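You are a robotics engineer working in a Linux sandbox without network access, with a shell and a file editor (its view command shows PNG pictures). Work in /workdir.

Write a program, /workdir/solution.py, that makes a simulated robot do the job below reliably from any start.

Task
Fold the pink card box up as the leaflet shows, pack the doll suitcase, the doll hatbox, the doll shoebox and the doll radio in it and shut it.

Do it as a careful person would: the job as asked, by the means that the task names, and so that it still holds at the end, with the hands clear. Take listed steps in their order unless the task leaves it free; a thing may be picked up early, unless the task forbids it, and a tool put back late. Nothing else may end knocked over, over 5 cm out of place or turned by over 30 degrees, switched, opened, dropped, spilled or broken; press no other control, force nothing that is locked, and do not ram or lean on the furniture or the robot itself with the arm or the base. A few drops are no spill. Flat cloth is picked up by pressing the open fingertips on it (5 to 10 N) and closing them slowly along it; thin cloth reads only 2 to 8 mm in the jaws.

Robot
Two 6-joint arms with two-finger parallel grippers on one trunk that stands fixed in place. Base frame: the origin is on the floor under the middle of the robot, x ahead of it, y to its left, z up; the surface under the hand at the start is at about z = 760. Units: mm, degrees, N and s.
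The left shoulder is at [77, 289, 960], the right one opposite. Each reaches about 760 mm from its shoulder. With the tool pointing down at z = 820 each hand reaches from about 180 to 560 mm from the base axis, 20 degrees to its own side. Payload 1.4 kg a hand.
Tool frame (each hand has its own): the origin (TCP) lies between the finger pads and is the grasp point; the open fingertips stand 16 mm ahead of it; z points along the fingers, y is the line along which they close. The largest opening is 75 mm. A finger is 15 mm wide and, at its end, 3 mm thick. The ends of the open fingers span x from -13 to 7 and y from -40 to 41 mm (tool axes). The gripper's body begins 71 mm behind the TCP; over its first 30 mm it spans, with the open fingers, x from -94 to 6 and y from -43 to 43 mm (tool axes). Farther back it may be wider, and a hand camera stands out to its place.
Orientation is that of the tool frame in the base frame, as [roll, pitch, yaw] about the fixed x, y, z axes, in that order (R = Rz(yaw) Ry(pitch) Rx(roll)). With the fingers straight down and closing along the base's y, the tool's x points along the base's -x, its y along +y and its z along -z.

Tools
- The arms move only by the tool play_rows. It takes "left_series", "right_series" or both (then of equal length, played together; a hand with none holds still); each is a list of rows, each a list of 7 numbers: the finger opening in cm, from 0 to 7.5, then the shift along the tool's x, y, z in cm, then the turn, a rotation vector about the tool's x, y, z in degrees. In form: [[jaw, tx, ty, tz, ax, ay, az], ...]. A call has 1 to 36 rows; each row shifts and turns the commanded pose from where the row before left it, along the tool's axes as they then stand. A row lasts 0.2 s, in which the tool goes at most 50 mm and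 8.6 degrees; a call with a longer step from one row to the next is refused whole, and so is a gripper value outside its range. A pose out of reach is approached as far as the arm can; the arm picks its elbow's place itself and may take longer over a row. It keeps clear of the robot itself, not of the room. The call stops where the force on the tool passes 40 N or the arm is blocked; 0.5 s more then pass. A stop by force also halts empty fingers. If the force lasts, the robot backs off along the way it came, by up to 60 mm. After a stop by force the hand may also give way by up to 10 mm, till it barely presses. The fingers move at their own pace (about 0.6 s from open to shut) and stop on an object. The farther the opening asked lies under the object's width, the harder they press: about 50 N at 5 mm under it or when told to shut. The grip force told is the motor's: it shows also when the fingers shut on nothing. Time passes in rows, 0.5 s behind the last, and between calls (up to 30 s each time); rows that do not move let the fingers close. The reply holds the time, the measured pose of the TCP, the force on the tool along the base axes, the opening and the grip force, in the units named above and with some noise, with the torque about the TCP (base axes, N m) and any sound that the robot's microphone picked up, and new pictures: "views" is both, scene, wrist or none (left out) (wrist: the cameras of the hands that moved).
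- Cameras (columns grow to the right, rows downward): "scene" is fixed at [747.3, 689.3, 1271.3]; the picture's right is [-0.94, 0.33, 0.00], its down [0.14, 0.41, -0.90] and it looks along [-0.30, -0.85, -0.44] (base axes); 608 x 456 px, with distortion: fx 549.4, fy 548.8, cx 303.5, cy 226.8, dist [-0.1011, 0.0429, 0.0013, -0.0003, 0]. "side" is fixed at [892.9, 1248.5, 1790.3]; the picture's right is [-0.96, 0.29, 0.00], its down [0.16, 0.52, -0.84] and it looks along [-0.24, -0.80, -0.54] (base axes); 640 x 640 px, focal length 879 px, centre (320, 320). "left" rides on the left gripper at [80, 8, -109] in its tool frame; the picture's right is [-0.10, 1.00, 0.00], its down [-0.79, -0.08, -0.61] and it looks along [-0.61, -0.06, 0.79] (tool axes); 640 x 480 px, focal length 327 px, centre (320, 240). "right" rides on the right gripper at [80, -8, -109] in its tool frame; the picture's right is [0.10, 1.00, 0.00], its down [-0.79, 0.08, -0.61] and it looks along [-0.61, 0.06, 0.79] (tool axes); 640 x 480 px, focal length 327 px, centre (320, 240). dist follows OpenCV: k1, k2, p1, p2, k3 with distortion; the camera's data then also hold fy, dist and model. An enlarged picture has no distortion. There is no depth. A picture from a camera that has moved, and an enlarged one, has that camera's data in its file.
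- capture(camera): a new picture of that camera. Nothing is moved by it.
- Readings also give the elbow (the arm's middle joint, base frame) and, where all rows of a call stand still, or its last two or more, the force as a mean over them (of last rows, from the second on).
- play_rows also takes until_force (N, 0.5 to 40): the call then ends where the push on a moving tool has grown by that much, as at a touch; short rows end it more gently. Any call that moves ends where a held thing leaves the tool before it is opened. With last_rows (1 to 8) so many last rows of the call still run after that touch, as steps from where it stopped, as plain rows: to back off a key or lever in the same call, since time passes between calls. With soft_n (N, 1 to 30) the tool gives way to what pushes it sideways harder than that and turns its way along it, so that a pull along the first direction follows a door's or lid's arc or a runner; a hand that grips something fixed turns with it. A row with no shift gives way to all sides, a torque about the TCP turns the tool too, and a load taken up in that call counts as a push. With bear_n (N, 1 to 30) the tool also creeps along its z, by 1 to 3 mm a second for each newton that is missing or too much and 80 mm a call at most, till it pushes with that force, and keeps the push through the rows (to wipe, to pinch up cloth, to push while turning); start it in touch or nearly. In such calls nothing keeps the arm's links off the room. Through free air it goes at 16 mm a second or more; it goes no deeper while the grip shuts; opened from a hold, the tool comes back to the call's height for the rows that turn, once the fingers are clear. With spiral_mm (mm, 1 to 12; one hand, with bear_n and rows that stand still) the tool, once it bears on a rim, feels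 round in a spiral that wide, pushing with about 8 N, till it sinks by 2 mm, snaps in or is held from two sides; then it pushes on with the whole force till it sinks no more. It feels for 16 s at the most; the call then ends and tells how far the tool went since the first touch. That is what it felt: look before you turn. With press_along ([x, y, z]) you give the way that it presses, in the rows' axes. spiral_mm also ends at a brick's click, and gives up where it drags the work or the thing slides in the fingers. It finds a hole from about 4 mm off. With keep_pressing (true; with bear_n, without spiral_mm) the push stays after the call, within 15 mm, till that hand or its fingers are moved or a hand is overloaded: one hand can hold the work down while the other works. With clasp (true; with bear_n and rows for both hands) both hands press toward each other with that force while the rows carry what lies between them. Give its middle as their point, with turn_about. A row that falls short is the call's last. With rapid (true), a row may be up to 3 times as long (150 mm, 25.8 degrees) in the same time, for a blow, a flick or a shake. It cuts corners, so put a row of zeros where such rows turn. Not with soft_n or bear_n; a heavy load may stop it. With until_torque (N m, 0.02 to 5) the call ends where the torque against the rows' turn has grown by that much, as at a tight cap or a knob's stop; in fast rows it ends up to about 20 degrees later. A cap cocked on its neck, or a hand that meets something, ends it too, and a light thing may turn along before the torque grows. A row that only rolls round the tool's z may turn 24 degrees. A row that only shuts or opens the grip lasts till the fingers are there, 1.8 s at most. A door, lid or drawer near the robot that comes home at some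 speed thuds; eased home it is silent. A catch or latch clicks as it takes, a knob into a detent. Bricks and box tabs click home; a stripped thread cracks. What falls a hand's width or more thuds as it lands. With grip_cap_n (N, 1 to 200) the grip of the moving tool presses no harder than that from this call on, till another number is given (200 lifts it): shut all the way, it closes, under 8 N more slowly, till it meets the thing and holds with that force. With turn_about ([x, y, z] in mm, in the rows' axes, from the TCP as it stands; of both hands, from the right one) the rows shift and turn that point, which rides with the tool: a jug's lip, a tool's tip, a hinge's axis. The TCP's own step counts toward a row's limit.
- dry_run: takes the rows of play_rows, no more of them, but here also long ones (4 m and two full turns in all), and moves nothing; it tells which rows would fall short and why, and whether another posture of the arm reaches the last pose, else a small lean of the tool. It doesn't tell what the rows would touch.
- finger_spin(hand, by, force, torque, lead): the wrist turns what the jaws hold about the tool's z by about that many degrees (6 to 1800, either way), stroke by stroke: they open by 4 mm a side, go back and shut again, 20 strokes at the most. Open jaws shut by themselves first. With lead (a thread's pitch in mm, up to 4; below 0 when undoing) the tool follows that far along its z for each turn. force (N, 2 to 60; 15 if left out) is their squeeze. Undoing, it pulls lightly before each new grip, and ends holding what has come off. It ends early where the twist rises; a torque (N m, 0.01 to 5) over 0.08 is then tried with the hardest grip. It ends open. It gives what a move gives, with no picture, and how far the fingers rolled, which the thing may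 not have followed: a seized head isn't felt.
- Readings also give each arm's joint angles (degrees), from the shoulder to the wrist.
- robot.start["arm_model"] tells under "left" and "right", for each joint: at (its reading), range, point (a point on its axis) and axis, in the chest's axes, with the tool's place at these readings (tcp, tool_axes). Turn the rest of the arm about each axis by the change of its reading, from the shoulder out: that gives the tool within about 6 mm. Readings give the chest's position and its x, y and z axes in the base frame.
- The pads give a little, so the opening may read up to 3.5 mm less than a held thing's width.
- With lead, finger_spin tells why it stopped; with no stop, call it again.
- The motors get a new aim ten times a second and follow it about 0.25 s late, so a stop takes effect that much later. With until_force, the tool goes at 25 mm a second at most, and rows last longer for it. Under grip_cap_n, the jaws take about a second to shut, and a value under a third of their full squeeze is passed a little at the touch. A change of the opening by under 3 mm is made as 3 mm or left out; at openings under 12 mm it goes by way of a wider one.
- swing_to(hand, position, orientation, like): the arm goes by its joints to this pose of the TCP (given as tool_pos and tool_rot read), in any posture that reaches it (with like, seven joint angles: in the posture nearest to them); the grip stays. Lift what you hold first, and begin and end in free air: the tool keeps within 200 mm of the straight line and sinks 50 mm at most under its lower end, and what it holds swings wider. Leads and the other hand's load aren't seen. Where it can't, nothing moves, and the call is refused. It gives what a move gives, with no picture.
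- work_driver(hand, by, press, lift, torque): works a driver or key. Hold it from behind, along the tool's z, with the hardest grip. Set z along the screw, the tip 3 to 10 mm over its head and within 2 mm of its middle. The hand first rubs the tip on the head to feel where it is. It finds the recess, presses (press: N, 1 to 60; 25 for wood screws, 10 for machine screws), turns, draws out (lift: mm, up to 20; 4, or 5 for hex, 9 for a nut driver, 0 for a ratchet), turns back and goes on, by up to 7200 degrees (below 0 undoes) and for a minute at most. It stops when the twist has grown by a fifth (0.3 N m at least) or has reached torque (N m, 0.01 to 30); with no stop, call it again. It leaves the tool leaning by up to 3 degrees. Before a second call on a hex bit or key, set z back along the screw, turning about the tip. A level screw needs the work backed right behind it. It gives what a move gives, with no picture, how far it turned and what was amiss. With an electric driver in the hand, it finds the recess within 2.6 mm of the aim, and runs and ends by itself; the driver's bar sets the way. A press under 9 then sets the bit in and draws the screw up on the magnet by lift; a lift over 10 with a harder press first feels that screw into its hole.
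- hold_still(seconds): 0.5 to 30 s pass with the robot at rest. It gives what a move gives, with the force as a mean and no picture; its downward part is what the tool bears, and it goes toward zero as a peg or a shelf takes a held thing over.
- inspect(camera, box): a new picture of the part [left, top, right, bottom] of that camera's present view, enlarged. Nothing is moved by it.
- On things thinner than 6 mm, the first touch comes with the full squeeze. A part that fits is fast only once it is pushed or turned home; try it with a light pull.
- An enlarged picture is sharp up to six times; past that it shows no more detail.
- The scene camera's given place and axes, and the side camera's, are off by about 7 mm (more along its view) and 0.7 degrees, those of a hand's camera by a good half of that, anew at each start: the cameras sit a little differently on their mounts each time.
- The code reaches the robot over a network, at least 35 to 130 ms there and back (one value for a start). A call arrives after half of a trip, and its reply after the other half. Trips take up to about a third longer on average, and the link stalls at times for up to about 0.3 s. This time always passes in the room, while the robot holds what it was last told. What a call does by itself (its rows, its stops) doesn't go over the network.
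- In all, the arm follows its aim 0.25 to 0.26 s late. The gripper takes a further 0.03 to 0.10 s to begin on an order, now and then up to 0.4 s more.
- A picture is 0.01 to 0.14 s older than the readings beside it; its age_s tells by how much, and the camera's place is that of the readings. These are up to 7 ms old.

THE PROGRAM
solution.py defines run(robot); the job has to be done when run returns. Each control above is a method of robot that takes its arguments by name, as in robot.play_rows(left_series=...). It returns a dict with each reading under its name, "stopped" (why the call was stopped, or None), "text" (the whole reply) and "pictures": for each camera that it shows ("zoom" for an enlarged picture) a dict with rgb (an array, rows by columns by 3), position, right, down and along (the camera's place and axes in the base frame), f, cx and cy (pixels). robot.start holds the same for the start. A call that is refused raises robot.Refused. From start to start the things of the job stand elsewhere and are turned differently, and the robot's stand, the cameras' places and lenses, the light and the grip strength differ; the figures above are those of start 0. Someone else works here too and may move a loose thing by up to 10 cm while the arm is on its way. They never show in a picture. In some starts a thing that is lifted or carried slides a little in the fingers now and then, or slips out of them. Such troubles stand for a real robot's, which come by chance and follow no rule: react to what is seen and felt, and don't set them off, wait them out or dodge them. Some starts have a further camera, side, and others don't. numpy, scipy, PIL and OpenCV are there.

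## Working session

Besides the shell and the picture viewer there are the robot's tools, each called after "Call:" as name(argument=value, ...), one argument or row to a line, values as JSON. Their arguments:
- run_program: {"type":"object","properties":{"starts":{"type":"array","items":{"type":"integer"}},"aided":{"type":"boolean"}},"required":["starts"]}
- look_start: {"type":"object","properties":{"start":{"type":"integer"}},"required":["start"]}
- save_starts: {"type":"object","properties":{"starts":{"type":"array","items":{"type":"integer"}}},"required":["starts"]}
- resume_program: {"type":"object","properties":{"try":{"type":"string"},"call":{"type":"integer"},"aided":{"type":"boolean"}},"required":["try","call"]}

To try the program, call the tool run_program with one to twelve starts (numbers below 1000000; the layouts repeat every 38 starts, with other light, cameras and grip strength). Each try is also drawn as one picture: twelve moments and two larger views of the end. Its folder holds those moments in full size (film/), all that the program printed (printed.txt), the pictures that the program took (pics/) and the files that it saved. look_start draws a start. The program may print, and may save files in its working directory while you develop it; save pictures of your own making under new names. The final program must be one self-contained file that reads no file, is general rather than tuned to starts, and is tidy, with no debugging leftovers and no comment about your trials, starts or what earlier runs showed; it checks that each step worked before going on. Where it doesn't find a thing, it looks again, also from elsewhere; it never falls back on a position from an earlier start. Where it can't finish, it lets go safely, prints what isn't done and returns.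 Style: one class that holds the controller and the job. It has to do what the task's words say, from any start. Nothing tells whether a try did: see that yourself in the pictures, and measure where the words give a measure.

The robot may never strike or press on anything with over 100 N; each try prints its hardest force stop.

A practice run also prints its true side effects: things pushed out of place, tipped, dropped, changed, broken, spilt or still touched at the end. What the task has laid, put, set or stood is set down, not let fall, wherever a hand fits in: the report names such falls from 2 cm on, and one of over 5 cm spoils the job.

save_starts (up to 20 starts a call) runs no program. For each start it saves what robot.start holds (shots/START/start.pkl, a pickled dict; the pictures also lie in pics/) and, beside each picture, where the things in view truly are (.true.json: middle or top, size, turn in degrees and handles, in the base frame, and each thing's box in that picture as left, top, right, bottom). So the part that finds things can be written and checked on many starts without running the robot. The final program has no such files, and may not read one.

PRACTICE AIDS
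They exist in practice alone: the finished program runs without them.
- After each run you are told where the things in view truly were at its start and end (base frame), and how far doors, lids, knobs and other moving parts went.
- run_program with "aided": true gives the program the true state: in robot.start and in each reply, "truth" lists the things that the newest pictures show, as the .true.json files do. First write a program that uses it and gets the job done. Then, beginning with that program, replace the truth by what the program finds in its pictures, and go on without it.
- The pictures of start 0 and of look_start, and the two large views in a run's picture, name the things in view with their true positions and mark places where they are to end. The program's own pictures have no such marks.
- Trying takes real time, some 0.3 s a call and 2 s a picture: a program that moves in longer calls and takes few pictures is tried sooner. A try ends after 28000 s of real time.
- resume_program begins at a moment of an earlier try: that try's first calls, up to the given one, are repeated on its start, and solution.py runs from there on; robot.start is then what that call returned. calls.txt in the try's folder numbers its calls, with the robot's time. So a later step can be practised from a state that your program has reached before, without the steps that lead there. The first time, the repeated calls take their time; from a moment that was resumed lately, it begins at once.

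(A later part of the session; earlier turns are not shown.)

```bash
cd /workdir/src; sed -n 1,340p b_core.py
```

```text
# The estimate: the box's x, y and yaw; its creases; for each arm the joint offsets, the camera's mount and the
# foot's place; each fixed camera's error; and the play of the joints in the newest picture.
BOX, CREASES = np.arange(3), np.arange(3, 18)
ARM = {'left': np.arange(18, 35), 'right': np.arange(35, 52)}
FIXED = {'scene': np.arange(52, 58), 'side': np.arange(58, 64)}
PLAY = np.arange(64, 70)
PARK = np.array([-10, -22, 92, 75, 90, 0.])
PLAY_SPREAD = np.array([.12, .06, .06, .1, .1, .1])


class GivenUp(Exception):
    """The job can't be finished."""


class Trouble(Exception):
    """A step can't be done."""


class OutOfReach(Trouble):
    """A step can't be done where the box stands."""


class Stopped(Trouble):
    """A move was stopped on its way."""


class Moved(Trouble):
    """A thing isn't where a step was planned for."""


class BoxJob:
    def __init__(self, robot):
        self.robot, self.reply = robot, robot.start
        self.random = np.random.default_rng(0)
        self.x = np.zeros(70)
        spread = np.r_[15, 15, 2, [.2] * 15, ([2] * 6 + [4, 4, 9] + [.5] * 3 + [5, 5, 3, .2, .2]) * 2,
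                       [7, 7, 12, .7, .7, .7] * 2, PLAY_SPREAD]
        self.P = np.diag(spread ** 2)
        self.aim = {hand: forward(hand, self.reading(hand)) for hand in SIDE}
        self.goal = {hand: self.reading(hand) for hand in SIDE}
        self.jaw = {hand: 75.0 for hand in SIDE}
        self.drag = {hand: np.array([.25, .55, .5, .38, .38, .35]) for hand in SIDE}
        self.force = {hand: np.zeros(3) for hand in SIDE}
        self.field, self.table, self.hold = distance_field(np.where(AFAR > 310, 300, 0)), None, None
        self.items, self.white, self.fixed, self.fallen, self.clicks = {}, {}, {}, set(), 0

    # ------------------------------------------------------------ where things are

    def reading(self, hand):
        return np.array(self.reply[hand + '_joint angles'], float)[[0, 1, 3, 4, 5, 6]]

    def opening(self, hand):
        return float(self.reply[hand + '_grip_width'])

    def angle(self, name):
        return self.x[CREASES[NUMBER[name]]]

    def angles(self, **changes):
        angles = self.x[CREASES]
        for name, angle in changes.items():
            angles[NUMBER[name]] = angle
        return angles

    def shape(self, anchor='base', **changes):
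        """The panels' frames after these changes of the creases, if one panel stays where it is."""
        (turns, shifts), (old_turns, old_shifts) = panel_frames(self.angles(**changes)), panel_frames(self.angles())
        k = NUMBER[anchor]
        back = old_turns[k] @ turns[k].T
        return back @ turns, (shifts - shifts[k]) @ back.T + old_shifts[k]

    def supposing(self, pose=None, **creases):
        """A stand-in for planning, in which the box has another pose or shape."""
        job = copy(self)
        job.x, job.items, job.hold = self.x.copy(), dict(self.items), None
        job.x[CREASES] = self.angles(**creases)
        job.shift_box(self.x[BOX] if pose is None else pose)
        return job

    def box_frame(self, x=None):
        x = self.x if x is None else x
        return about(Z, x[2]), np.array([x[0], x[1], TABLE])

    def arm_frame(self, hand, x=None):
        """Turn and shift from the frame in which an arm's joints are reckoned to the box frame."""
        x = self.x if x is None else x
        axes, origin = self.box_frame(x)
        error = x[ARM[hand]]
        tilt = turn([*error[15:], 0])
        return axes.T @ tilt, axes.T @ (arm_foot(hand) - tilt @ arm_foot(hand) + error[12:15] - origin)

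    def tool(self, hand, q=None, x=None):
        """The tool's true place and axes in the box frame, at these joint readings."""
        x = self.x if x is None else x
        axes, shift = self.arm_frame(hand, x)
        place, tool = forward(hand, (self.reading(hand) if q is None else q) + x[ARM[hand][:6]])
        return place @ axes.T + shift, axes @ tool

    def point(self, hand, tip):
        """Where a point of the tool is, in the box frame."""
        place, axes = self.tool(hand)
        return place + axes @ tip

    def joints(self, hand, place, tool):
        """The joint readings that put the tool at poses of the box frame, and the room left in reach."""
        axes, shift = self.arm_frame(hand)
        q, room = inverse(hand, (place - shift) @ axes, axes.T @ tool)
        q = q - self.x[ARM[hand][:6]]
        return q, np.minimum(room, np.minimum(q - LIMITS[:, 0], LIMITS[:, 1] - q).min(-1))

    def mount(self, hand, x):
        axes, place = MOUNT[hand]
        return axes @ turn(x[ARM[hand][9:12]]), place + axes @ x[ARM[hand][6:9]]

    def camera(self, picture, x):
        """A picture's camera in the box frame."""
        name = picture['name']
        if name in SIDE:
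            place, tool = self.tool(name, picture['joints'][name] + x[PLAY], x)
            axes, offset = self.mount(name, x)
            return tool @ axes, place + tool @ offset
        (axes, place), (box, origin) = picture['told'], self.box_frame(x)
        return box.T @ axes @ turn(x[FIXED[name][3:]]), box.T @ (place + axes @ x[FIXED[name][:3]] - origin)

    def arm_balls(self, hand, q, opening):
        """Centres (box frame) and radii of the balls that outline an arm."""
        axes, shift = self.arm_frame(hand)
        place, tool, points, directions = chain(hand, q + self.x[ARM[hand][:6]])
        balls, (links, radii) = hand_balls(round(opening)), link_balls(points, directions, SIDE[hand])
        centres = np.concatenate([place[..., None, :] + balls[:, :3] @ np.swapaxes(tool, -1, -2), links], -2)
        return centres @ axes.T + shift, np.r_[balls[:, 3], radii]

    # ------------------------------------------------------------ seeing

    def shoot(self, name, box=None):
        if box is None:
            return self.develop(name, self.robot.capture(camera=name)['pictures'][name])
        return self.develop(name, self.robot.inspect(camera=name, box=[int(v) for v in box])['pictures']['zoom'])

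    def develop(self, name, picture):
        image = cv2.GaussianBlur(picture['rgb'].astype(np.float32), (0, 0), .6)
        if name not in self.white:
            self.white[name] = white_of(image)
        return dict(picture, name=name, image=np.float32(image / self.white[name]), told=told_camera(picture),
                    joints={hand: self.reading(hand) for hand in SIDE},
                    openings={hand: self.opening(hand) for hand in SIDE})

    def arm_mask(self, picture, x):
        """The pixels that the arms may cover."""
        axes, eye = self.camera(picture, x)
        mask = np.zeros(picture['rgb'].shape[:2], np.uint8)
        for hand in SIDE:
            q, opening = picture['joints'][hand], picture['openings'][hand]
            place, tool = self.tool(hand, q, x)
            own = hand == picture['name']
            for side in (1, -1):
                seen = (finger_points(side, opening) @ tool.T + place - eye) @ axes
                for piece in np.concatenate([seen[:-1], seen[1:]], 1):
                    if piece[:, 2].min() > 10:
                        cv2.fillConvexPoly(mask, cv2.convexHull(np.int32(project(picture, piece))), 1)
            centres, radii = self.arm_balls(hand, q, opening)
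            for centre, radius in zip((centres - eye) @ axes, radii):
                if radius > 0 and centre[2] > 2 * radius and not (own and radius > 15):
                    cv2.circle(mask, np.int32(project(picture, centre)).tolist(),
                               int(1.3 * radius * picture['f'] / centre[2]), 1, -1)
        return cv2.dilate(mask, np.ones((9, 9), np.uint8))

    def view(self, picture):
        """A picture with its camera in the base frame, the pixels that the arms leave free and those of the card."""
        (axes, eye), (box, origin) = self.camera(picture, self.x), self.box_frame()
        view = SimpleNamespace(picture=picture, image=picture['image'], axes=box @ axes, eye=origin + box @ eye,
                               free=self.arm_mask(picture, self.x) == 0)
        return varied(view, card=grown(silhouette(view, card_points(self.shape()) @ box.T + origin, CARD[:, 0]), 3))

    def card_cover(self, views, pose, angles):
        return cover(views, in_room(np.array([pose]), card_points(panel_frames(angles)))[0], CARD[:, 0])

    def find_box(self, pictures):
        """Finds the box anywhere on the table, and gives the area of card that bears this out."""
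        views = [self.view(picture) for picture in pictures]
        masks = [card_colour(view.image) for view in views]
        votes = ndimage.gaussian_filter(matches(views, masks) ** 2, 12)
        spot, angles = GROUND[np.unravel_index(votes.argmax(), votes.shape)], self.angles()
        views = [weighed(view, 2 * mask - 1, spot, 4) for view, mask in zip(views, masks)]
        starts = [np.r_[(spot - about(Z, yaw) @ card_points(self.shape()).mean(0))[:2], yaw] for yaw in range(0, 360, 30)]
        fits = [climb(lambda pose: self.card_cover(views, pose, angles), start, [24, 24, 12], 1) for start in starts]
        fits = [climb(lambda pose: self.card_cover(views, pose, angles), pose, [6, 6, 3], 2)
                for _, pose in sorted(fits, key=lambda fit: -fit[0])[:5]]
        area, self.x[BOX] = max(fits, key=lambda fit: fit[0])
        self.forget(BOX, [15, 15, 2])
        return area

    def find_items(self, names, pictures):
        """Finds items by their colours and sizes, and tells whether all are there. Things that lie together are preferred."""
        views, scores = [self.view(picture) for picture in pictures], {}
        for name in names:
            votes = matches(views, [grown(tinted(view.image, ITEMS[name][1], view.card), 3, -3) > 0 for view in views])
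            scores[name] = ndimage.gaussian_filter(votes, 2) - 2 * ndimage.gaussian_filter(votes, 9)
        company = sum(grown(score.clip(0), 28) for score in scores.values())
        company *= self.table is None or self.field[..., 5] > 0
        spots = {name: GROUND[np.unravel_index((score * company).argmax(), score.shape)] for name, score in scores.items()}
        return all([self.fit_item(name, views, np.r_[spot[:2], 0, 4]) for name, spot in spots.items()])

    def screened(self, view, place):
        """The pixels of a view that show panels nearer than a place of the base frame."""
        (turns, shifts), (axes, origin) = self.shape(), self.box_frame()
        sides = ((((np.array([view.eye, place]) - origin) @ axes)[:, None] - shifts) * turns[:, :, 2]).sum(-1)
        nearer = (sides.prod(0) < 0)[CARD[:, 0].astype(int)]
        return silhouette(view, in_room(self.x[None, BOX], card_points((turns, shifts))[nearer])[0], CARD[nearer, 0])

    def fit_item(self, name, views, pose, reach=45):
        """Fits an item to its colour and to the edges of its top near a pose, and tells whether it is there."""
        middle, shown = np.r_[pose[:2], TABLE + pose[3] + 9], []
        around = middle + reach * np.array([[cos(a), sin(a), z] for a in range(0, 360, 30) for z in (-.3, .3)])
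        for view in views:
            coloured = grown(tinted(view.image, ITEMS[name][1], view.card) & silhouette(view, around, 0 * around[:, 0]), -1, 1) > 0
            blobs = cv2.findContours(np.uint8(grown(coloured, 6)), cv2.RETR_EXTERNAL, cv2.CHAIN_APPROX_SIMPLE)[0]
            if blobs:
                coloured &= cv2.fillPoly(0 * np.uint8(coloured), [max(blobs, key=cv2.contourArea)], 1) > 0
                filled = cv2.fillConvexPoly(0 * np.uint8(coloured), cv2.convexHull(np.int32(np.argwhere(coloured)[:, ::-1])), 1)
                view = varied(view, free=view.free & ~self.screened(view, middle))
                light = np.log(view.image + 25)
                edges = np.minimum(np.linalg.norm(grown(light, 1) - grown(light, -1), axis=2), .2) * view.free
                edges = cv2.GaussianBlur(edges, (0, 0), view.picture['f'] / np.linalg.norm(view.eye - middle))
                shown.append(varied(weighed(view, 1.4 * filled - .4, middle, 1), edges=edges))
        if max((view.weights.clip(0).sum() for view in shown), default=0) < 400:
            return False

        def score(place):
            points = item_points(name, np.r_[place, pose[3]])
            return cover(shown, points, 0 * points[:, 0]) + \
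                sum(5000 * sample(view.edges, project(view.picture, (points[None, 1::2] - view.eye) @ view.axes)).mean() for view in shown)

        start = max((np.r_[pose[:2] + step, 0] for step in product(np.arange(25 - reach, reach - 24, 10), repeat=2)), key=score)
        _, place = max((climb(score, start + yaw * Z, [8, 8, 16], 3) for yaw in pose[2] + np.arange(-45, 91, 45)), key=lambda fit: fit[0])
        self.items[name] = np.r_[place[:2], pose[2] + (name != 'hatbox') * ((place[2] - pose[2] + 90) % 180 - 90), pose[3]]
        return True

    def map_room(self, pictures):
        """Finds the bare table top around the flat blank, and how high the things on it may reach."""
        views, blank = [self.view(picture) for picture in pictures], in_room(self.x[None, BOX], card_points(self.shape()))[0]
        layers, marks = [], []
        for view in views:
            light = np.log(cv2.GaussianBlur(view.image, (0, 0), .8) + 25)
            card = grown(view.card * card_colour(view.image), 4)
            busy = (np.linalg.norm(grown(light, 1) - grown(light, -1), axis=2) > .13) | (np.ptp(light, axis=2) > .22)
            layers.append(np.dstack([view.free, view.free * grown(busy & view.free & (card == 0), 9, -9, 2)]))
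            grey = light.mean(2)
            wires = grown(grey - cv2.medianBlur(cv2.medianBlur(grey, 5), 5), 2)
            mark = lookup(view, np.dstack([view.free, grown(grey, 2) - grown(grey, -2), wires]), GROUND + 2 * Z)
            mark = np.ma.array(mark, mask=np.repeat(mark[..., :1] < .99, 3, 2))
            marks.append(mark - np.percentile(mark.compressed().reshape(-1, 3), 30, axis=0))
        heights, solid = 0, True
        for z in range(0, 280, 10):
            count = cv2.GaussianBlur(sum(lookup(view, layer, GROUND + z * Z) for view, layer in zip(views, layers)), (0, 0), 1)
            solid = solid & (count[..., 1] > .7 * count[..., 0] - .3)
            heights = np.where(solid, 1.1 * z + 22, heights)
        card = np.zeros(heights.shape)
        card[cells(blank[:, :2])] = 1
        card = grown(card, 4, -4)
        heights = grown(heights * (card == 0), 4, -4) * grown(heights > 0, 4, -6, 2) * (card == 0)
        items = np.min([np.linalg.norm(GROUND[..., :2] - pose[:2], axis=-1) for pose in self.items.values()], 0)
        self.field = distance_field(np.min([heights, 12 + 4 * np.maximum(items - 80, 0), np.where(AFAR > 310, 330, 70)], 0))
        _, edges, wires = np.moveaxis(np.ma.median(np.ma.array(marks), 0).filled(1), -1, 0)
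        marked = (grown(ndimage.gaussian_filter(edges, .7) > .02, -1, 1) > 0) | (edges > .07) | (ndimage.gaussian_filter(wires, .7) > .005)
        patches = ndimage.label(grown(~marked & (grown(card, 3) == 0), -2, 2))[0]
        beside = in_room(self.x[None, BOX], np.array([(x, y, 0) for x in (-180, 180) for y in range(-40, 260, 10)], float))[0]
        bare = np.isin(patches, patches[cells(beside[:, :2])]) & (patches > 0)
        self.table = inside((bare | (grown(card, 5) > 0)) & (heights == 0))

    def edge_marks(self, picture, x, reach, mask):
        """Finds the card's cut edges near where the estimate x puts them."""
        axes, eye = self.camera(picture, x)
        frames = panel_frames(x[CREASES])
        k = EDGES[:, 0].astype(int)
        turns, shifts = frames[0][k], frames[1][k]
        normal = turns[:, :, 2]
        facing = (normal * unit(eye - apply(turns, np.c_[EDGES[:, 1:3], 0 * k + 1.5]) - shifts)).sum(1)
        flat = np.c_[EDGES[:, 1:3], np.where(facing > 0, 3., 0.)]
        points, outward = apply(turns, flat) + shifts, apply(turns[:, :, :2], EDGES[:, 3:5])

        def pixel(p):
            return project(picture, (p - eye) @ axes)

        at = pixel(points)
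        along = unit(pixel(points + np.cross(normal, outward)) - at)
        across = np.c_[along[:, 1], -along[:, 0]]
        across *= np.sign((across * (pixel(points + outward) - at)).sum(1))[:, None]
        cut = ((pixel(points - 3 * normal * np.sign(facing)[:, None]) - at) * across).sum(1)
        use = (abs(facing) > .2) & ((points - eye) @ axes[:, 2] > 30) & (at > 3).all(1) & \
              (at < np.array(mask.shape[::-1]) - 4).all(1)
        use &= ~card_between(frames, eye, points - 2 * outward, k) & ~card_between(frames, eye, points, k)
        use &= (cut > 1.5) | (k == 0) | ~card_between(frames, eye, points + 2.5 * outward, k, 9)
        use[use] = mask[at[use, 1].astype(int), at[use, 0].astype(int)] == 0
        if not use.any():
            return None
        k, flat, at, along, across = k[use], flat[use], at[use], along[use], across[use]
        steps = np.arange(-reach - 4, reach + 4.01, .5)
        grid = at[:, None] + steps[:, None] * across[:, None]
        colour = sum(sample(picture['image'], grid + j * along[:, None]) for j in (-1, 0, 1)) / 3
        pink = colour[..., 0] - colour[..., 1]
        fall, inside = pink[:, 6:-10] - pink[:, 10:-6], pink[:, 2:-14]
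        good = (inside > .14 * colour[:, 2:-14, 0]) & (inside > 14) & \
               (np.minimum(pink[:, 11:-5], pink[:, 13:-3]) < .72 * inside) & (sample(mask, grid)[:, 12:-4] == 0)
        score = np.where(good, fall / np.maximum(inside, 1), 0)
        peak = (score >= np.roll(score, 1, 1)) & (score > np.roll(score, -1, 1)) & (score > .16)
        peak[:, [0, -1]] = False
        weight = np.where(peak, np.minimum(score, .4) * np.exp(-.5 * (steps[8:-8] / (.8 * reach)) ** 2), 0)
        found, best = weight.max(1) > 0, np.clip(weight.argmax(1), 1, fall.shape[1] - 2)
        a, b, c = (fall[np.arange(len(k)), best + j] for j in (-1, 0, 1))
        offset = steps[8:-8][best] + .5 * np.clip(.5 * (a - c) / np.minimum(a - 2 * b + c, -1e-6), -1, 1)
        return dict(panel=k[found], flat=flat[found], across=across[found], sought=k,
                    pixel=(at + offset[:, None] * across)[found])

    def edge_misses(self, picture, x, marks):
        """How far the estimate x misses the marks, in pixels, and how that changes with x."""
        axes, eye = self.camera(picture, x)
        turns, shifts = panel_frames(x[CREASES])
        k = marks['panel']
        points = apply(turns[k], marks['flat']) + shifts[k]

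        def miss(p):
            return ((project(picture, (p - eye) @ axes) - marks['pixel']) * marks['across']).sum(1)

        misses = miss(points)
        slope = np.stack([miss(points + .01 * e) - misses for e in (X, Y, Z)], 1) / .01
        by_camera = -np.c_[slope, np.radians(np.cross(points - eye, slope))]
        name = picture['name']
        free = np.r_[BOX, ARM[name], PLAY] if name in SIDE else np.r_[BOX, FIXED[name]]
        J = np.zeros((len(k), len(x)))
        for i in free:
            moved_axes, moved_eye = self.camera(picture, x + .01 * (np.arange(len(x)) == i))
            change = moved_axes @ axes.T
            J[:, i] = by_camera @ np.r_[moved_eye - eye, np.degrees(change[[2, 0, 1], [1, 2, 0]])] / .01
        for j, (_, point, axis, *_) in enumerate(PANELS.values()):
            swing = np.cross(turns[j] @ axis, points - turns[j] @ point - shifts[j])
            J[:, CREASES[j]] = np.radians((slope * swing).sum(1)) * CARRIED[k, j]
        return misses, J
```

```bash
cd /workdir/src; sed -n 340,661p b_core.py
```

```text
    def fit(self, picture, x, reaches, mask):
        """Fits the estimate to a picture, beginning at x. Gives a score, the estimate, its information and the marks."""
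        known = np.linalg.inv(self.P)
        for reach in reaches:
            marks = self.edge_marks(picture, x, reach, mask)
            if marks is None or len(marks['panel']) < 8:
                return -np.inf, x, known, None
            misses, J = self.edge_misses(picture, x, marks)
            for scale in np.maximum(.6, reach / np.array([3, 5, 7, 9])):
                weight = .25 / (1 + (misses / scale) ** 2) ** 2 / scale ** 2
                information = known + J.T * weight @ J
                step = -np.linalg.solve(information, J.T @ (weight * misses) + known @ (x - self.x))
                x, misses = x + step, misses + J @ step
        marks['misses'] = misses
        return np.exp(-misses ** 2).sum() - (x - self.x) @ known @ (x - self.x), x, information, marks

    def study(self, picture, tries=1):
        """Takes a picture's edges into the estimate."""
        self.forget(PLAY, PLAY_SPREAD)
        self.x[PLAY] = 0
        mask = self.arm_mask(picture, self.x)
        starts = [self.x] + list(self.random.multivariate_normal(self.x, self.P * .6, tries - 1))
        reaches = (20, 12, 6, 3, 3) if tries > 1 else (10, 6, 3, 3)
        _, x, information, marks = max((self.fit(picture, x, reaches, mask) for x in starts), key=lambda fit: fit[0])
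        if marks is not None:
            self.x, self.P = x, np.linalg.inv(information)
        return marks

    def study_fingers(self, hand, pictures):
        """The open fingertips, which stay dark in all of a hand's own pictures, tell where its camera sits."""
        pictures = [picture for picture in pictures if picture['name'] == hand]
        bright = np.sort([picture['rgb'].max(2) for picture in pictures], 0)[-2]
        for side in (1, -1):
            def pixel(x):
                axes, place = self.mount(hand, x)
                return project(pictures[0], ([7, side * (pictures[0]['openings'][hand] / 2 + 1.3), 13.2] - place) @ axes)

            tip = fingertip(bright, pixel(0 * self.x) + [0, 4])
            if tip is not None:
                self.measure(lambda x: pixel(x) - tip, ARM[hand][6:12], .5)

    def measure(self, miss, free, spread):
        """Takes a measurement into the estimate, unless it is too unlikely."""
        misses = np.atleast_1d(miss(self.x))
        J = np.zeros((len(misses), len(self.x)))
        for i in free:
            J[:, i] = (miss(self.x + .01 * (np.arange(len(self.x)) == i)) - misses) / .01
        expected = J @ self.P @ J.T + spread ** 2 * np.eye(len(misses))
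        if misses @ np.linalg.solve(expected, misses) > 12 + 2 * len(misses):
            return False
        gain = self.P @ J.T @ np.linalg.inv(expected)
        self.x, self.P = self.x - gain @ misses, self.P - gain @ expected @ gain.T
        return True

    def forget(self, which, spread):
        self.P[which], self.P[:, which] = 0, 0
        self.P[which, which] = np.square(spread)

    def doubt(self, which, spread):
        self.P[which, which] += np.square(spread)

    # ------------------------------------------------------------ keeping clear

    def card_gaps(self, centres, radii, frames, skip):
        """The least distance of balls from the table and from each panel."""
        gaps = {'table': (centres[..., 2] - radii).min(-1)}
        columns, radii = np.moveaxis(centres, -1, 0).astype(np.float32, 'C'), np.float32(radii)
        for k, name in enumerate(NAMES):
            if name not in skip:
                corners = PANELS[name][3] @ frames[0][k][:, :2].T + frames[1][k]
                middle, half = np.float32([(corners.max(0) + corners.min(0)) / 2, np.ptp(corners, axis=0) / 2 + 3])
                beyond = reduce(np.maximum, [abs(columns[i] - middle[i]) - half[i] for i in range(3)]) - radii
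                near = beyond < 20
                beyond[near] = panel_gap(frames, name, centres[near]) - np.broadcast_to(radii, near.shape)[near]
                gaps[name] = beyond.min(-1)
        return gaps

    def item_gap(self, name, points):
        """About how far points of the base frame are from an item."""
        pose, size = self.items[name], np.array(ITEMS[name][0])
        x, y, z = np.moveaxis(abs((points - [*pose[:2], TABLE + pose[3] + size[2] / 2]) @ about(Z, pose[2])), -1, 0)
        beside = np.hypot(x, y) - size[0] / 2 if name == 'hatbox' else np.maximum(x - size[0] / 2, y - size[1] / 2)
        return np.maximum(beside, z - size[2] / 2)

    def room_gaps(self, points):
        """Distance of points of the base frame from the things around and the items that are still to be packed."""
        loose = [self.item_gap(name, points).clip(0) for name in self.items if not self.packed(name)]
        return reduce(np.minimum, loose, self.field[cells(points)])

    def gaps(self, hand, q, opening, frames=None, skip=(), other=None):
        """The arm's least distance from the table, the card, the things around and the other arm."""
        centres, radii = self.arm_balls(hand, q, opening)
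        fingers, radii = radii == 0, radii + LOOSE
        gaps = self.card_gaps(centres, radii, frames or panel_frames(self.angles()), skip)
        axes, origin = self.box_frame()
        world = centres @ axes.T + origin
        around = self.field[cells(world)] - radii
        gaps['room'] = around[..., ~fingers if 'low things' in skip else slice(None)].min(-1)
        low = world[..., 2] - radii < TABLE + 60
        for name in self.items.keys() - set(skip):
            gaps[name] = np.full(low.shape, 35.)
            gaps[name][low] = self.item_gap(name, world[low]) - np.broadcast_to(radii, low.shape)[low]
            gaps[name] = gaps[name].min(-1)
        if 'arm' not in skip:
            other = (self.reading(OTHER[hand]), self.jaw[OTHER[hand]]) if other is None else other
            gaps['arm'] = self.apart(hand, q, opening, *other)
        return gaps

    def apart(self, hand, q, opening, other_q, other_opening):
        """The least distance between the arms."""
        (mine, radii), (theirs, _) = self.arm_balls(hand, q, opening), self.arm_balls(OTHER[hand], other_q, other_opening)
        big = (radii > 0) | (np.arange(len(radii)) % 9 == 0)
        mine, theirs, radii = np.float32(mine[..., big, :]), np.float32(theirs[..., big, :]), np.float32(radii + LOOSE)[big]
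        squares = (mine ** 2).sum(-1)[..., None] + (theirs ** 2).sum(-1)[..., None, :] - 2 * mine @ np.swapaxes(theirs, -1, -2)
        return (np.sqrt(np.maximum(squares, 0)) - radii[:, None] - radii).min((-1, -2))

    def clearance(self, hand, q, opening, **options):
        return np.min(list(self.gaps(hand, q, opening, **options).values()), 0)

    def way_between(self, hand, start, end, opening, margin, other, tries):
        """Joint readings of a free way from start to end, through as few stops as can be found."""
        def free(a, b):
            q = np.linspace(a, b, int(abs(b - a).max() / 2.5) + 2)
            ease = np.minimum(abs(q - start).max(1) / 2 + ends[0], abs(q - end).max(1) / 2 + ends[1])
            return (self.clearance(hand, q, opening, other=other) >= np.minimum(margin, ease)).all()

        ends = self.clearance(hand, np.array([start, end]), opening, other=other) - 1
        if self.apart(hand, end, opening, *other) < 3:
            return None
        if free(start, end):
            return [end]
        trees = [[[start]], [[end]]]
        for count in range(tries):
            tree, facing = trees[count % 2], trees[1 - count % 2]
            branch = tree[self.random.integers(len(tree))]
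            stop = branch[-1] + self.random.random() * .5 * (facing[0][0] - branch[-1]) + \
                self.random.random() * (self.random.normal(size=6) * [10, 8, 12, 20, 20, 30] - [0, 15, 0, 0, 0, 0])
            stop = np.clip(stop, LIMITS[:, 0] + 6, LIMITS[:, 1] - 6)
            if inverse(hand, *forward(hand, stop))[1] < 3 or abs(inverse(hand, *forward(hand, stop))[0] - stop).max() > .1 \
                    or not free(branch[-1], stop):
                continue
            tree.append(branch + [stop])
            for rest in sorted(facing, key=lambda b: len(b) * 30 + abs(b[-1] - stop).max())[:3]:
                if free(stop, rest[-1]):
                    way = tree[-1] + rest[::-1]
                    return (way[::-1] if count % 2 else way)[1:]
        return None

    # ------------------------------------------------------------ moving

    def rows(self, hand, goals, jaws, extra=None):
        """Rows that lead the joints through these readings, with an allowance for their friction."""
        rows, last = [], self.goal[hand]
        for i, (goal, jaw) in enumerate(zip(goals, jaws)):
            order = goal + self.drag[hand] * np.clip((goal - last) / .06, -1, 1) + (0 if extra is None else extra[i])
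            (place, axes), (old_place, old_axes) = forward(hand, np.clip(order, *(LIMITS + [1, -1]).T)), self.aim[hand]
            swing = turn_of(old_axes.T @ axes)
            count = int(max(np.linalg.norm(place - old_place) / 48, np.linalg.norm(swing) / 8.4)) + 1
            for j in range(count):
                shift = (old_axes @ turn(swing * j / count)).T @ (place - old_place) / count
                rows.append([float(v) for v in (np.clip(jaw, 0, 75) / 10, *shift / 10, *swing / count)])
            self.aim[hand], last = (place, axes), goal
        self.goal[hand], self.jaw[hand] = last, float(jaws[-1])
        return rows

    def play(self, hand, goals, jaw=None, extra=None, **options):
        goals = np.reshape(goals, (-1, 6))
        rows = self.rows(hand, goals, np.broadcast_to(self.jaw[hand] if jaw is None else jaw, len(goals)), extra)
        if not all(self.send(hand, rows[i:i + 36], **options) for i in range(0, len(rows), 36)):
            raise Stopped(f"the {hand} arm was stopped: {self.reply['stopped'] or 'out of reach'}")

    def send(self, hand, rows, **options):
        """Plays rows and tells whether they ran to their end. After a stop, both hands rest where they have got to."""
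        self.reply = self.robot.play_rows(**{hand + '_series': rows}, **options)
        self.clicks += self.reply['text'].count('click')
        halted = list(SIDE) if self.reply['stopped'] else [hand] * ('out of reach' in self.reply['text'])
        for hand in halted:
            self.aim[hand], self.goal[hand], self.force[hand] = forward(hand, self.reading(hand)), self.reading(hand), 0 * Z
        return not halted

    def clamp(self, hand, jaw, force=200):
        """Moves the fingers alone, and gives the opening that they come to."""
        for _ in range(3):
            if self.send(hand, [[float(jaw) / 10, 0, 0, 0, 0, 0, 0]] * 2, grip_cap_n=force):
                break
        self.jaw[hand] = float(jaw)
        return self.opening(hand)

    def travel(self, hand, way, jaw):
        """Takes a hand through free air, by way of these joint readings."""
        stops = [self.reading(hand), *way]
        goals = []
        for a, b in zip(stops[:-1], stops[1:]):
            places, axes = forward(hand, np.linspace(a, b, 9))
            length = np.linalg.norm(np.diff(places, axis=0), axis=1).max() * 8
            swing = np.linalg.norm(turn_of(np.swapaxes(axes[:-1], 1, 2) @ axes[1:]), axis=1).max() * 8
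            count = int(max(length / 34, swing / 6)) + 2
            share = np.linspace(0, 1, count + 1)[1:, None]
            goals += list(a + (b - a) * (share - .1 * sin(360 * share)))
        self.play(hand, goals, jaw)

    def push(self, hand, q, force, tip=(0, 0, 15)):
        """What to add to joint readings so that a point of the tool pushes with a force (box frame)."""
        place, axes = forward(hand, q)
        lever = jacobian(hand, q, (place + axes @ np.array(tip, float))[..., None, :])
        return np.degrees(apply(lever, np.asarray(force, float) @ self.arm_frame(hand)[0]) / STIFFNESS)

    def follow(self, hand, places, axes=None, jaws=None, forces=0., tip=(0, 0, 15), step=4, **options):
        """Leads the tool through poses of the box frame, while a point of it pushes with these forces."""
        places = np.reshape(places, (-1, 3))
        last = (*self.tool(hand, self.goal[hand]), self.jaw[hand], self.force[hand])
        keys = zip(places, np.broadcast_to(last[1] if axes is None else axes, (len(places), 3, 3)),
                   np.broadcast_to(last[2] if jaws is None else jaws, len(places)), np.broadcast_to(forces, places.shape))
        path = []
        for key in keys:
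            swing = turn_of(key[1] @ last[1].T)
            length = max(np.linalg.norm(key[0] - last[0]), 1.5 * np.linalg.norm(swing), abs(key[2] - last[2]) / 2)
            for u in np.linspace(0, 1, int(max(length / step, np.linalg.norm(key[3] - last[3]) / 4)) + 2)[1:]:
                path.append([turn(u * swing) @ last[1] if i == 1 else last[i] + u * (key[i] - last[i]) for i in range(4)])
            last = key
        places, axes, jaws, forces = map(np.array, zip(*path))
        goals, self.force[hand] = self.joints(hand, places, axes)[0], forces[-1]
        self.play(hand, goals, jaws, self.push(hand, goals, forces, tip), **options)

    def leans(self, most=60, count=6000):
        """Random tool axes that lean from straight down by no more than so much."""
        lean, bearing = most * np.sqrt(self.random.random(count)), self.random.uniform(0, 360, count)
        return turn(np.c_[cos(bearing), sin(bearing), 0 * lean] * lean[:, None]) @ \
            about(Z, self.random.uniform(0, 360, count)) @ DOWN

    # ------------------------------------------------------------ looking around

    def lookouts(self, hand, low, high, steep, count=60000):
        """Random joint readings with the fingers between two corners (box frame) and the camera looking down at
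        least so steeply; and the camera's axes and place at each."""
        axes = self.leans(70, count)
        places = self.random.uniform(low, high, (count, 3))
        q, room = self.joints(hand, places, axes)
        eyes, axes = places + axes @ MOUNT[hand][1], axes @ MOUNT[hand][0]
        good = (room > 7) & (axes[:, 2, 2] < -sin(steep)) & (q[:, 1] > -40)
        return q[good], axes[good], eyes[good]

    @staticmethod
    def in_sight(axes, eyes, points):
        """For each of a hand camera's poses, which points lie in the part of its picture that the hand leaves free."""
        x, y, z = np.moveaxis((points - eyes[:, None]) @ axes, -1, 0)
        return (abs(x) < .9 * z) & (y > -.68 * z) & (y < .12 * z)

    def survey(self, count):
        """Takes pictures of the table with the fixed cameras, and with each hand from high above it."""
        pictures = []
        ground = np.array([(x, y, z) for x in range(-450, 451, 50) for y in range(-300, 451, 50) for z in (0, 150)], float)
        worth = np.exp(-(ground[:, :2] ** 2).sum(1) / 450 ** 2) * (in_room(self.x[None, BOX], ground)[0, :, 0] > 150)
        for hand in ('right', 'left'):
            self.bring({OTHER[hand]: (PARK, 75)})
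            q, axes, eyes = (part[:800] for part in self.lookouts(hand, (-450, -450, 335), (450, 450, 390), 45))
            sight = self.in_sight(axes, eyes, ground) * (self.clearance(hand, q, 75) > 12)[:, None]
            fresh = np.minimum(.2 + 2 * self.in_sight(axes, eyes, card_points(self.shape())).mean(1), 1)
            for _ in range(count):
                best = (sight @ worth * fresh * np.exp(-np.linalg.norm(q - self.reading(hand), axis=1) / 250)).argmax()
                worth *= 1 - .25 * sight[best]
                fresh *= 1 - np.exp(-((eyes - eyes[best]) ** 2).sum(1) / 90 ** 2)
                self.bring({hand: (q[best], 75)})
                pictures.append(self.shoot(hand))
        self.bring({'left': (PARK, 75)})
        return [self.shoot(name) for name in self.fixed] + pictures

    def calibrate(self, hand, count=4):
        """Looks at the blank from several sides and from near by, so that the estimate learns the arm's errors."""
        q, axes, eyes = self.lookouts(hand, (-170, -140, 70), (170, 140, 150), 35)
        q = q[self.in_sight(axes, eyes, card_points(self.shape())[::5]).mean(1) > .45][:200]
        q = q[self.clearance(hand, q, 75) > 35]
        apart = np.full(len(q), 1e3) - np.linalg.norm(q - self.reading(hand), axis=1)
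        for _ in range(min(count, len(q))):
            best = apart.argmax()
            apart = np.minimum(apart, np.linalg.norm((q - q[best]) * [2, 1.5, 1, 1, 1.5, .6], axis=1))
            self.bring({hand: (q[best], 75)}, margin=25)
            self.study(self.shoot(hand), tries=3)

    def look_around(self):
        """Finds the blank, the items and what stands around them, and learns the errors of arms and cameras."""
        first = [self.develop(name, picture) for name, picture in self.reply['pictures'].items()]
        self.fixed = {picture['name']: picture for picture in first if picture['name'] in FIXED}
        self.find_box(first)
        for hand in SIDE:
            self.travel(hand, [np.r_[self.reading(hand)[0], PARK[1:]]], 75)
        for count in (7, 9):
            pictures = self.survey(count)
            if self.find_box(pictures) < 1e5:
                continue
            for hand in SIDE:
                self.study_fingers(hand, pictures)
            for picture in sorted(pictures, key=lambda picture: (picture['name'] in FIXED, self.card_shown(picture)), reverse=True):
                self.study(picture, tries=6)
            if self.find_items(ITEMS, pictures):
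                break
        else:
            raise GivenUp("the blank or an item isn't to be seen")
        self.map_room(pictures)
        for hand in SIDE:
            self.calibrate(hand)
            self.bring({hand: (PARK, 75)})

    def card_shown(self, picture):
        marks = self.edge_marks(picture, self.x, 10, self.arm_mask(picture, self.x))
        return len(marks['sought']) if marks else 0

    def close_up(self, name):
        """An enlarged picture of the box from a fixed camera."""
        picture = self.fixed[name]
        axes, eye = self.camera(picture, self.x)
        pixels, size = project(picture, (card_points(self.shape()) - eye) @ axes), np.array(picture['rgb'].shape[1::-1])
        half = np.minimum(max((np.ptp(pixels, axis=0) / 2 + 35) / [4, 3]) * np.array([4, 3]), size / 2)
        middle = np.clip((pixels.min(0) + pixels.max(0)) / 2, half, size - half)
        return self.shoot(name, [*middle - half, *middle + half])

    def look(self, **expected):
        """Brings the estimate up to date, after a step that should have left some creases at these angles."""
        self.x[CREASES] = self.angles(**expected)
        pictures = [self.close_up(name) for name in self.fixed] + [self.shoot(hand) for hand in SIDE]
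        self.update(pictures, list(expected))
```

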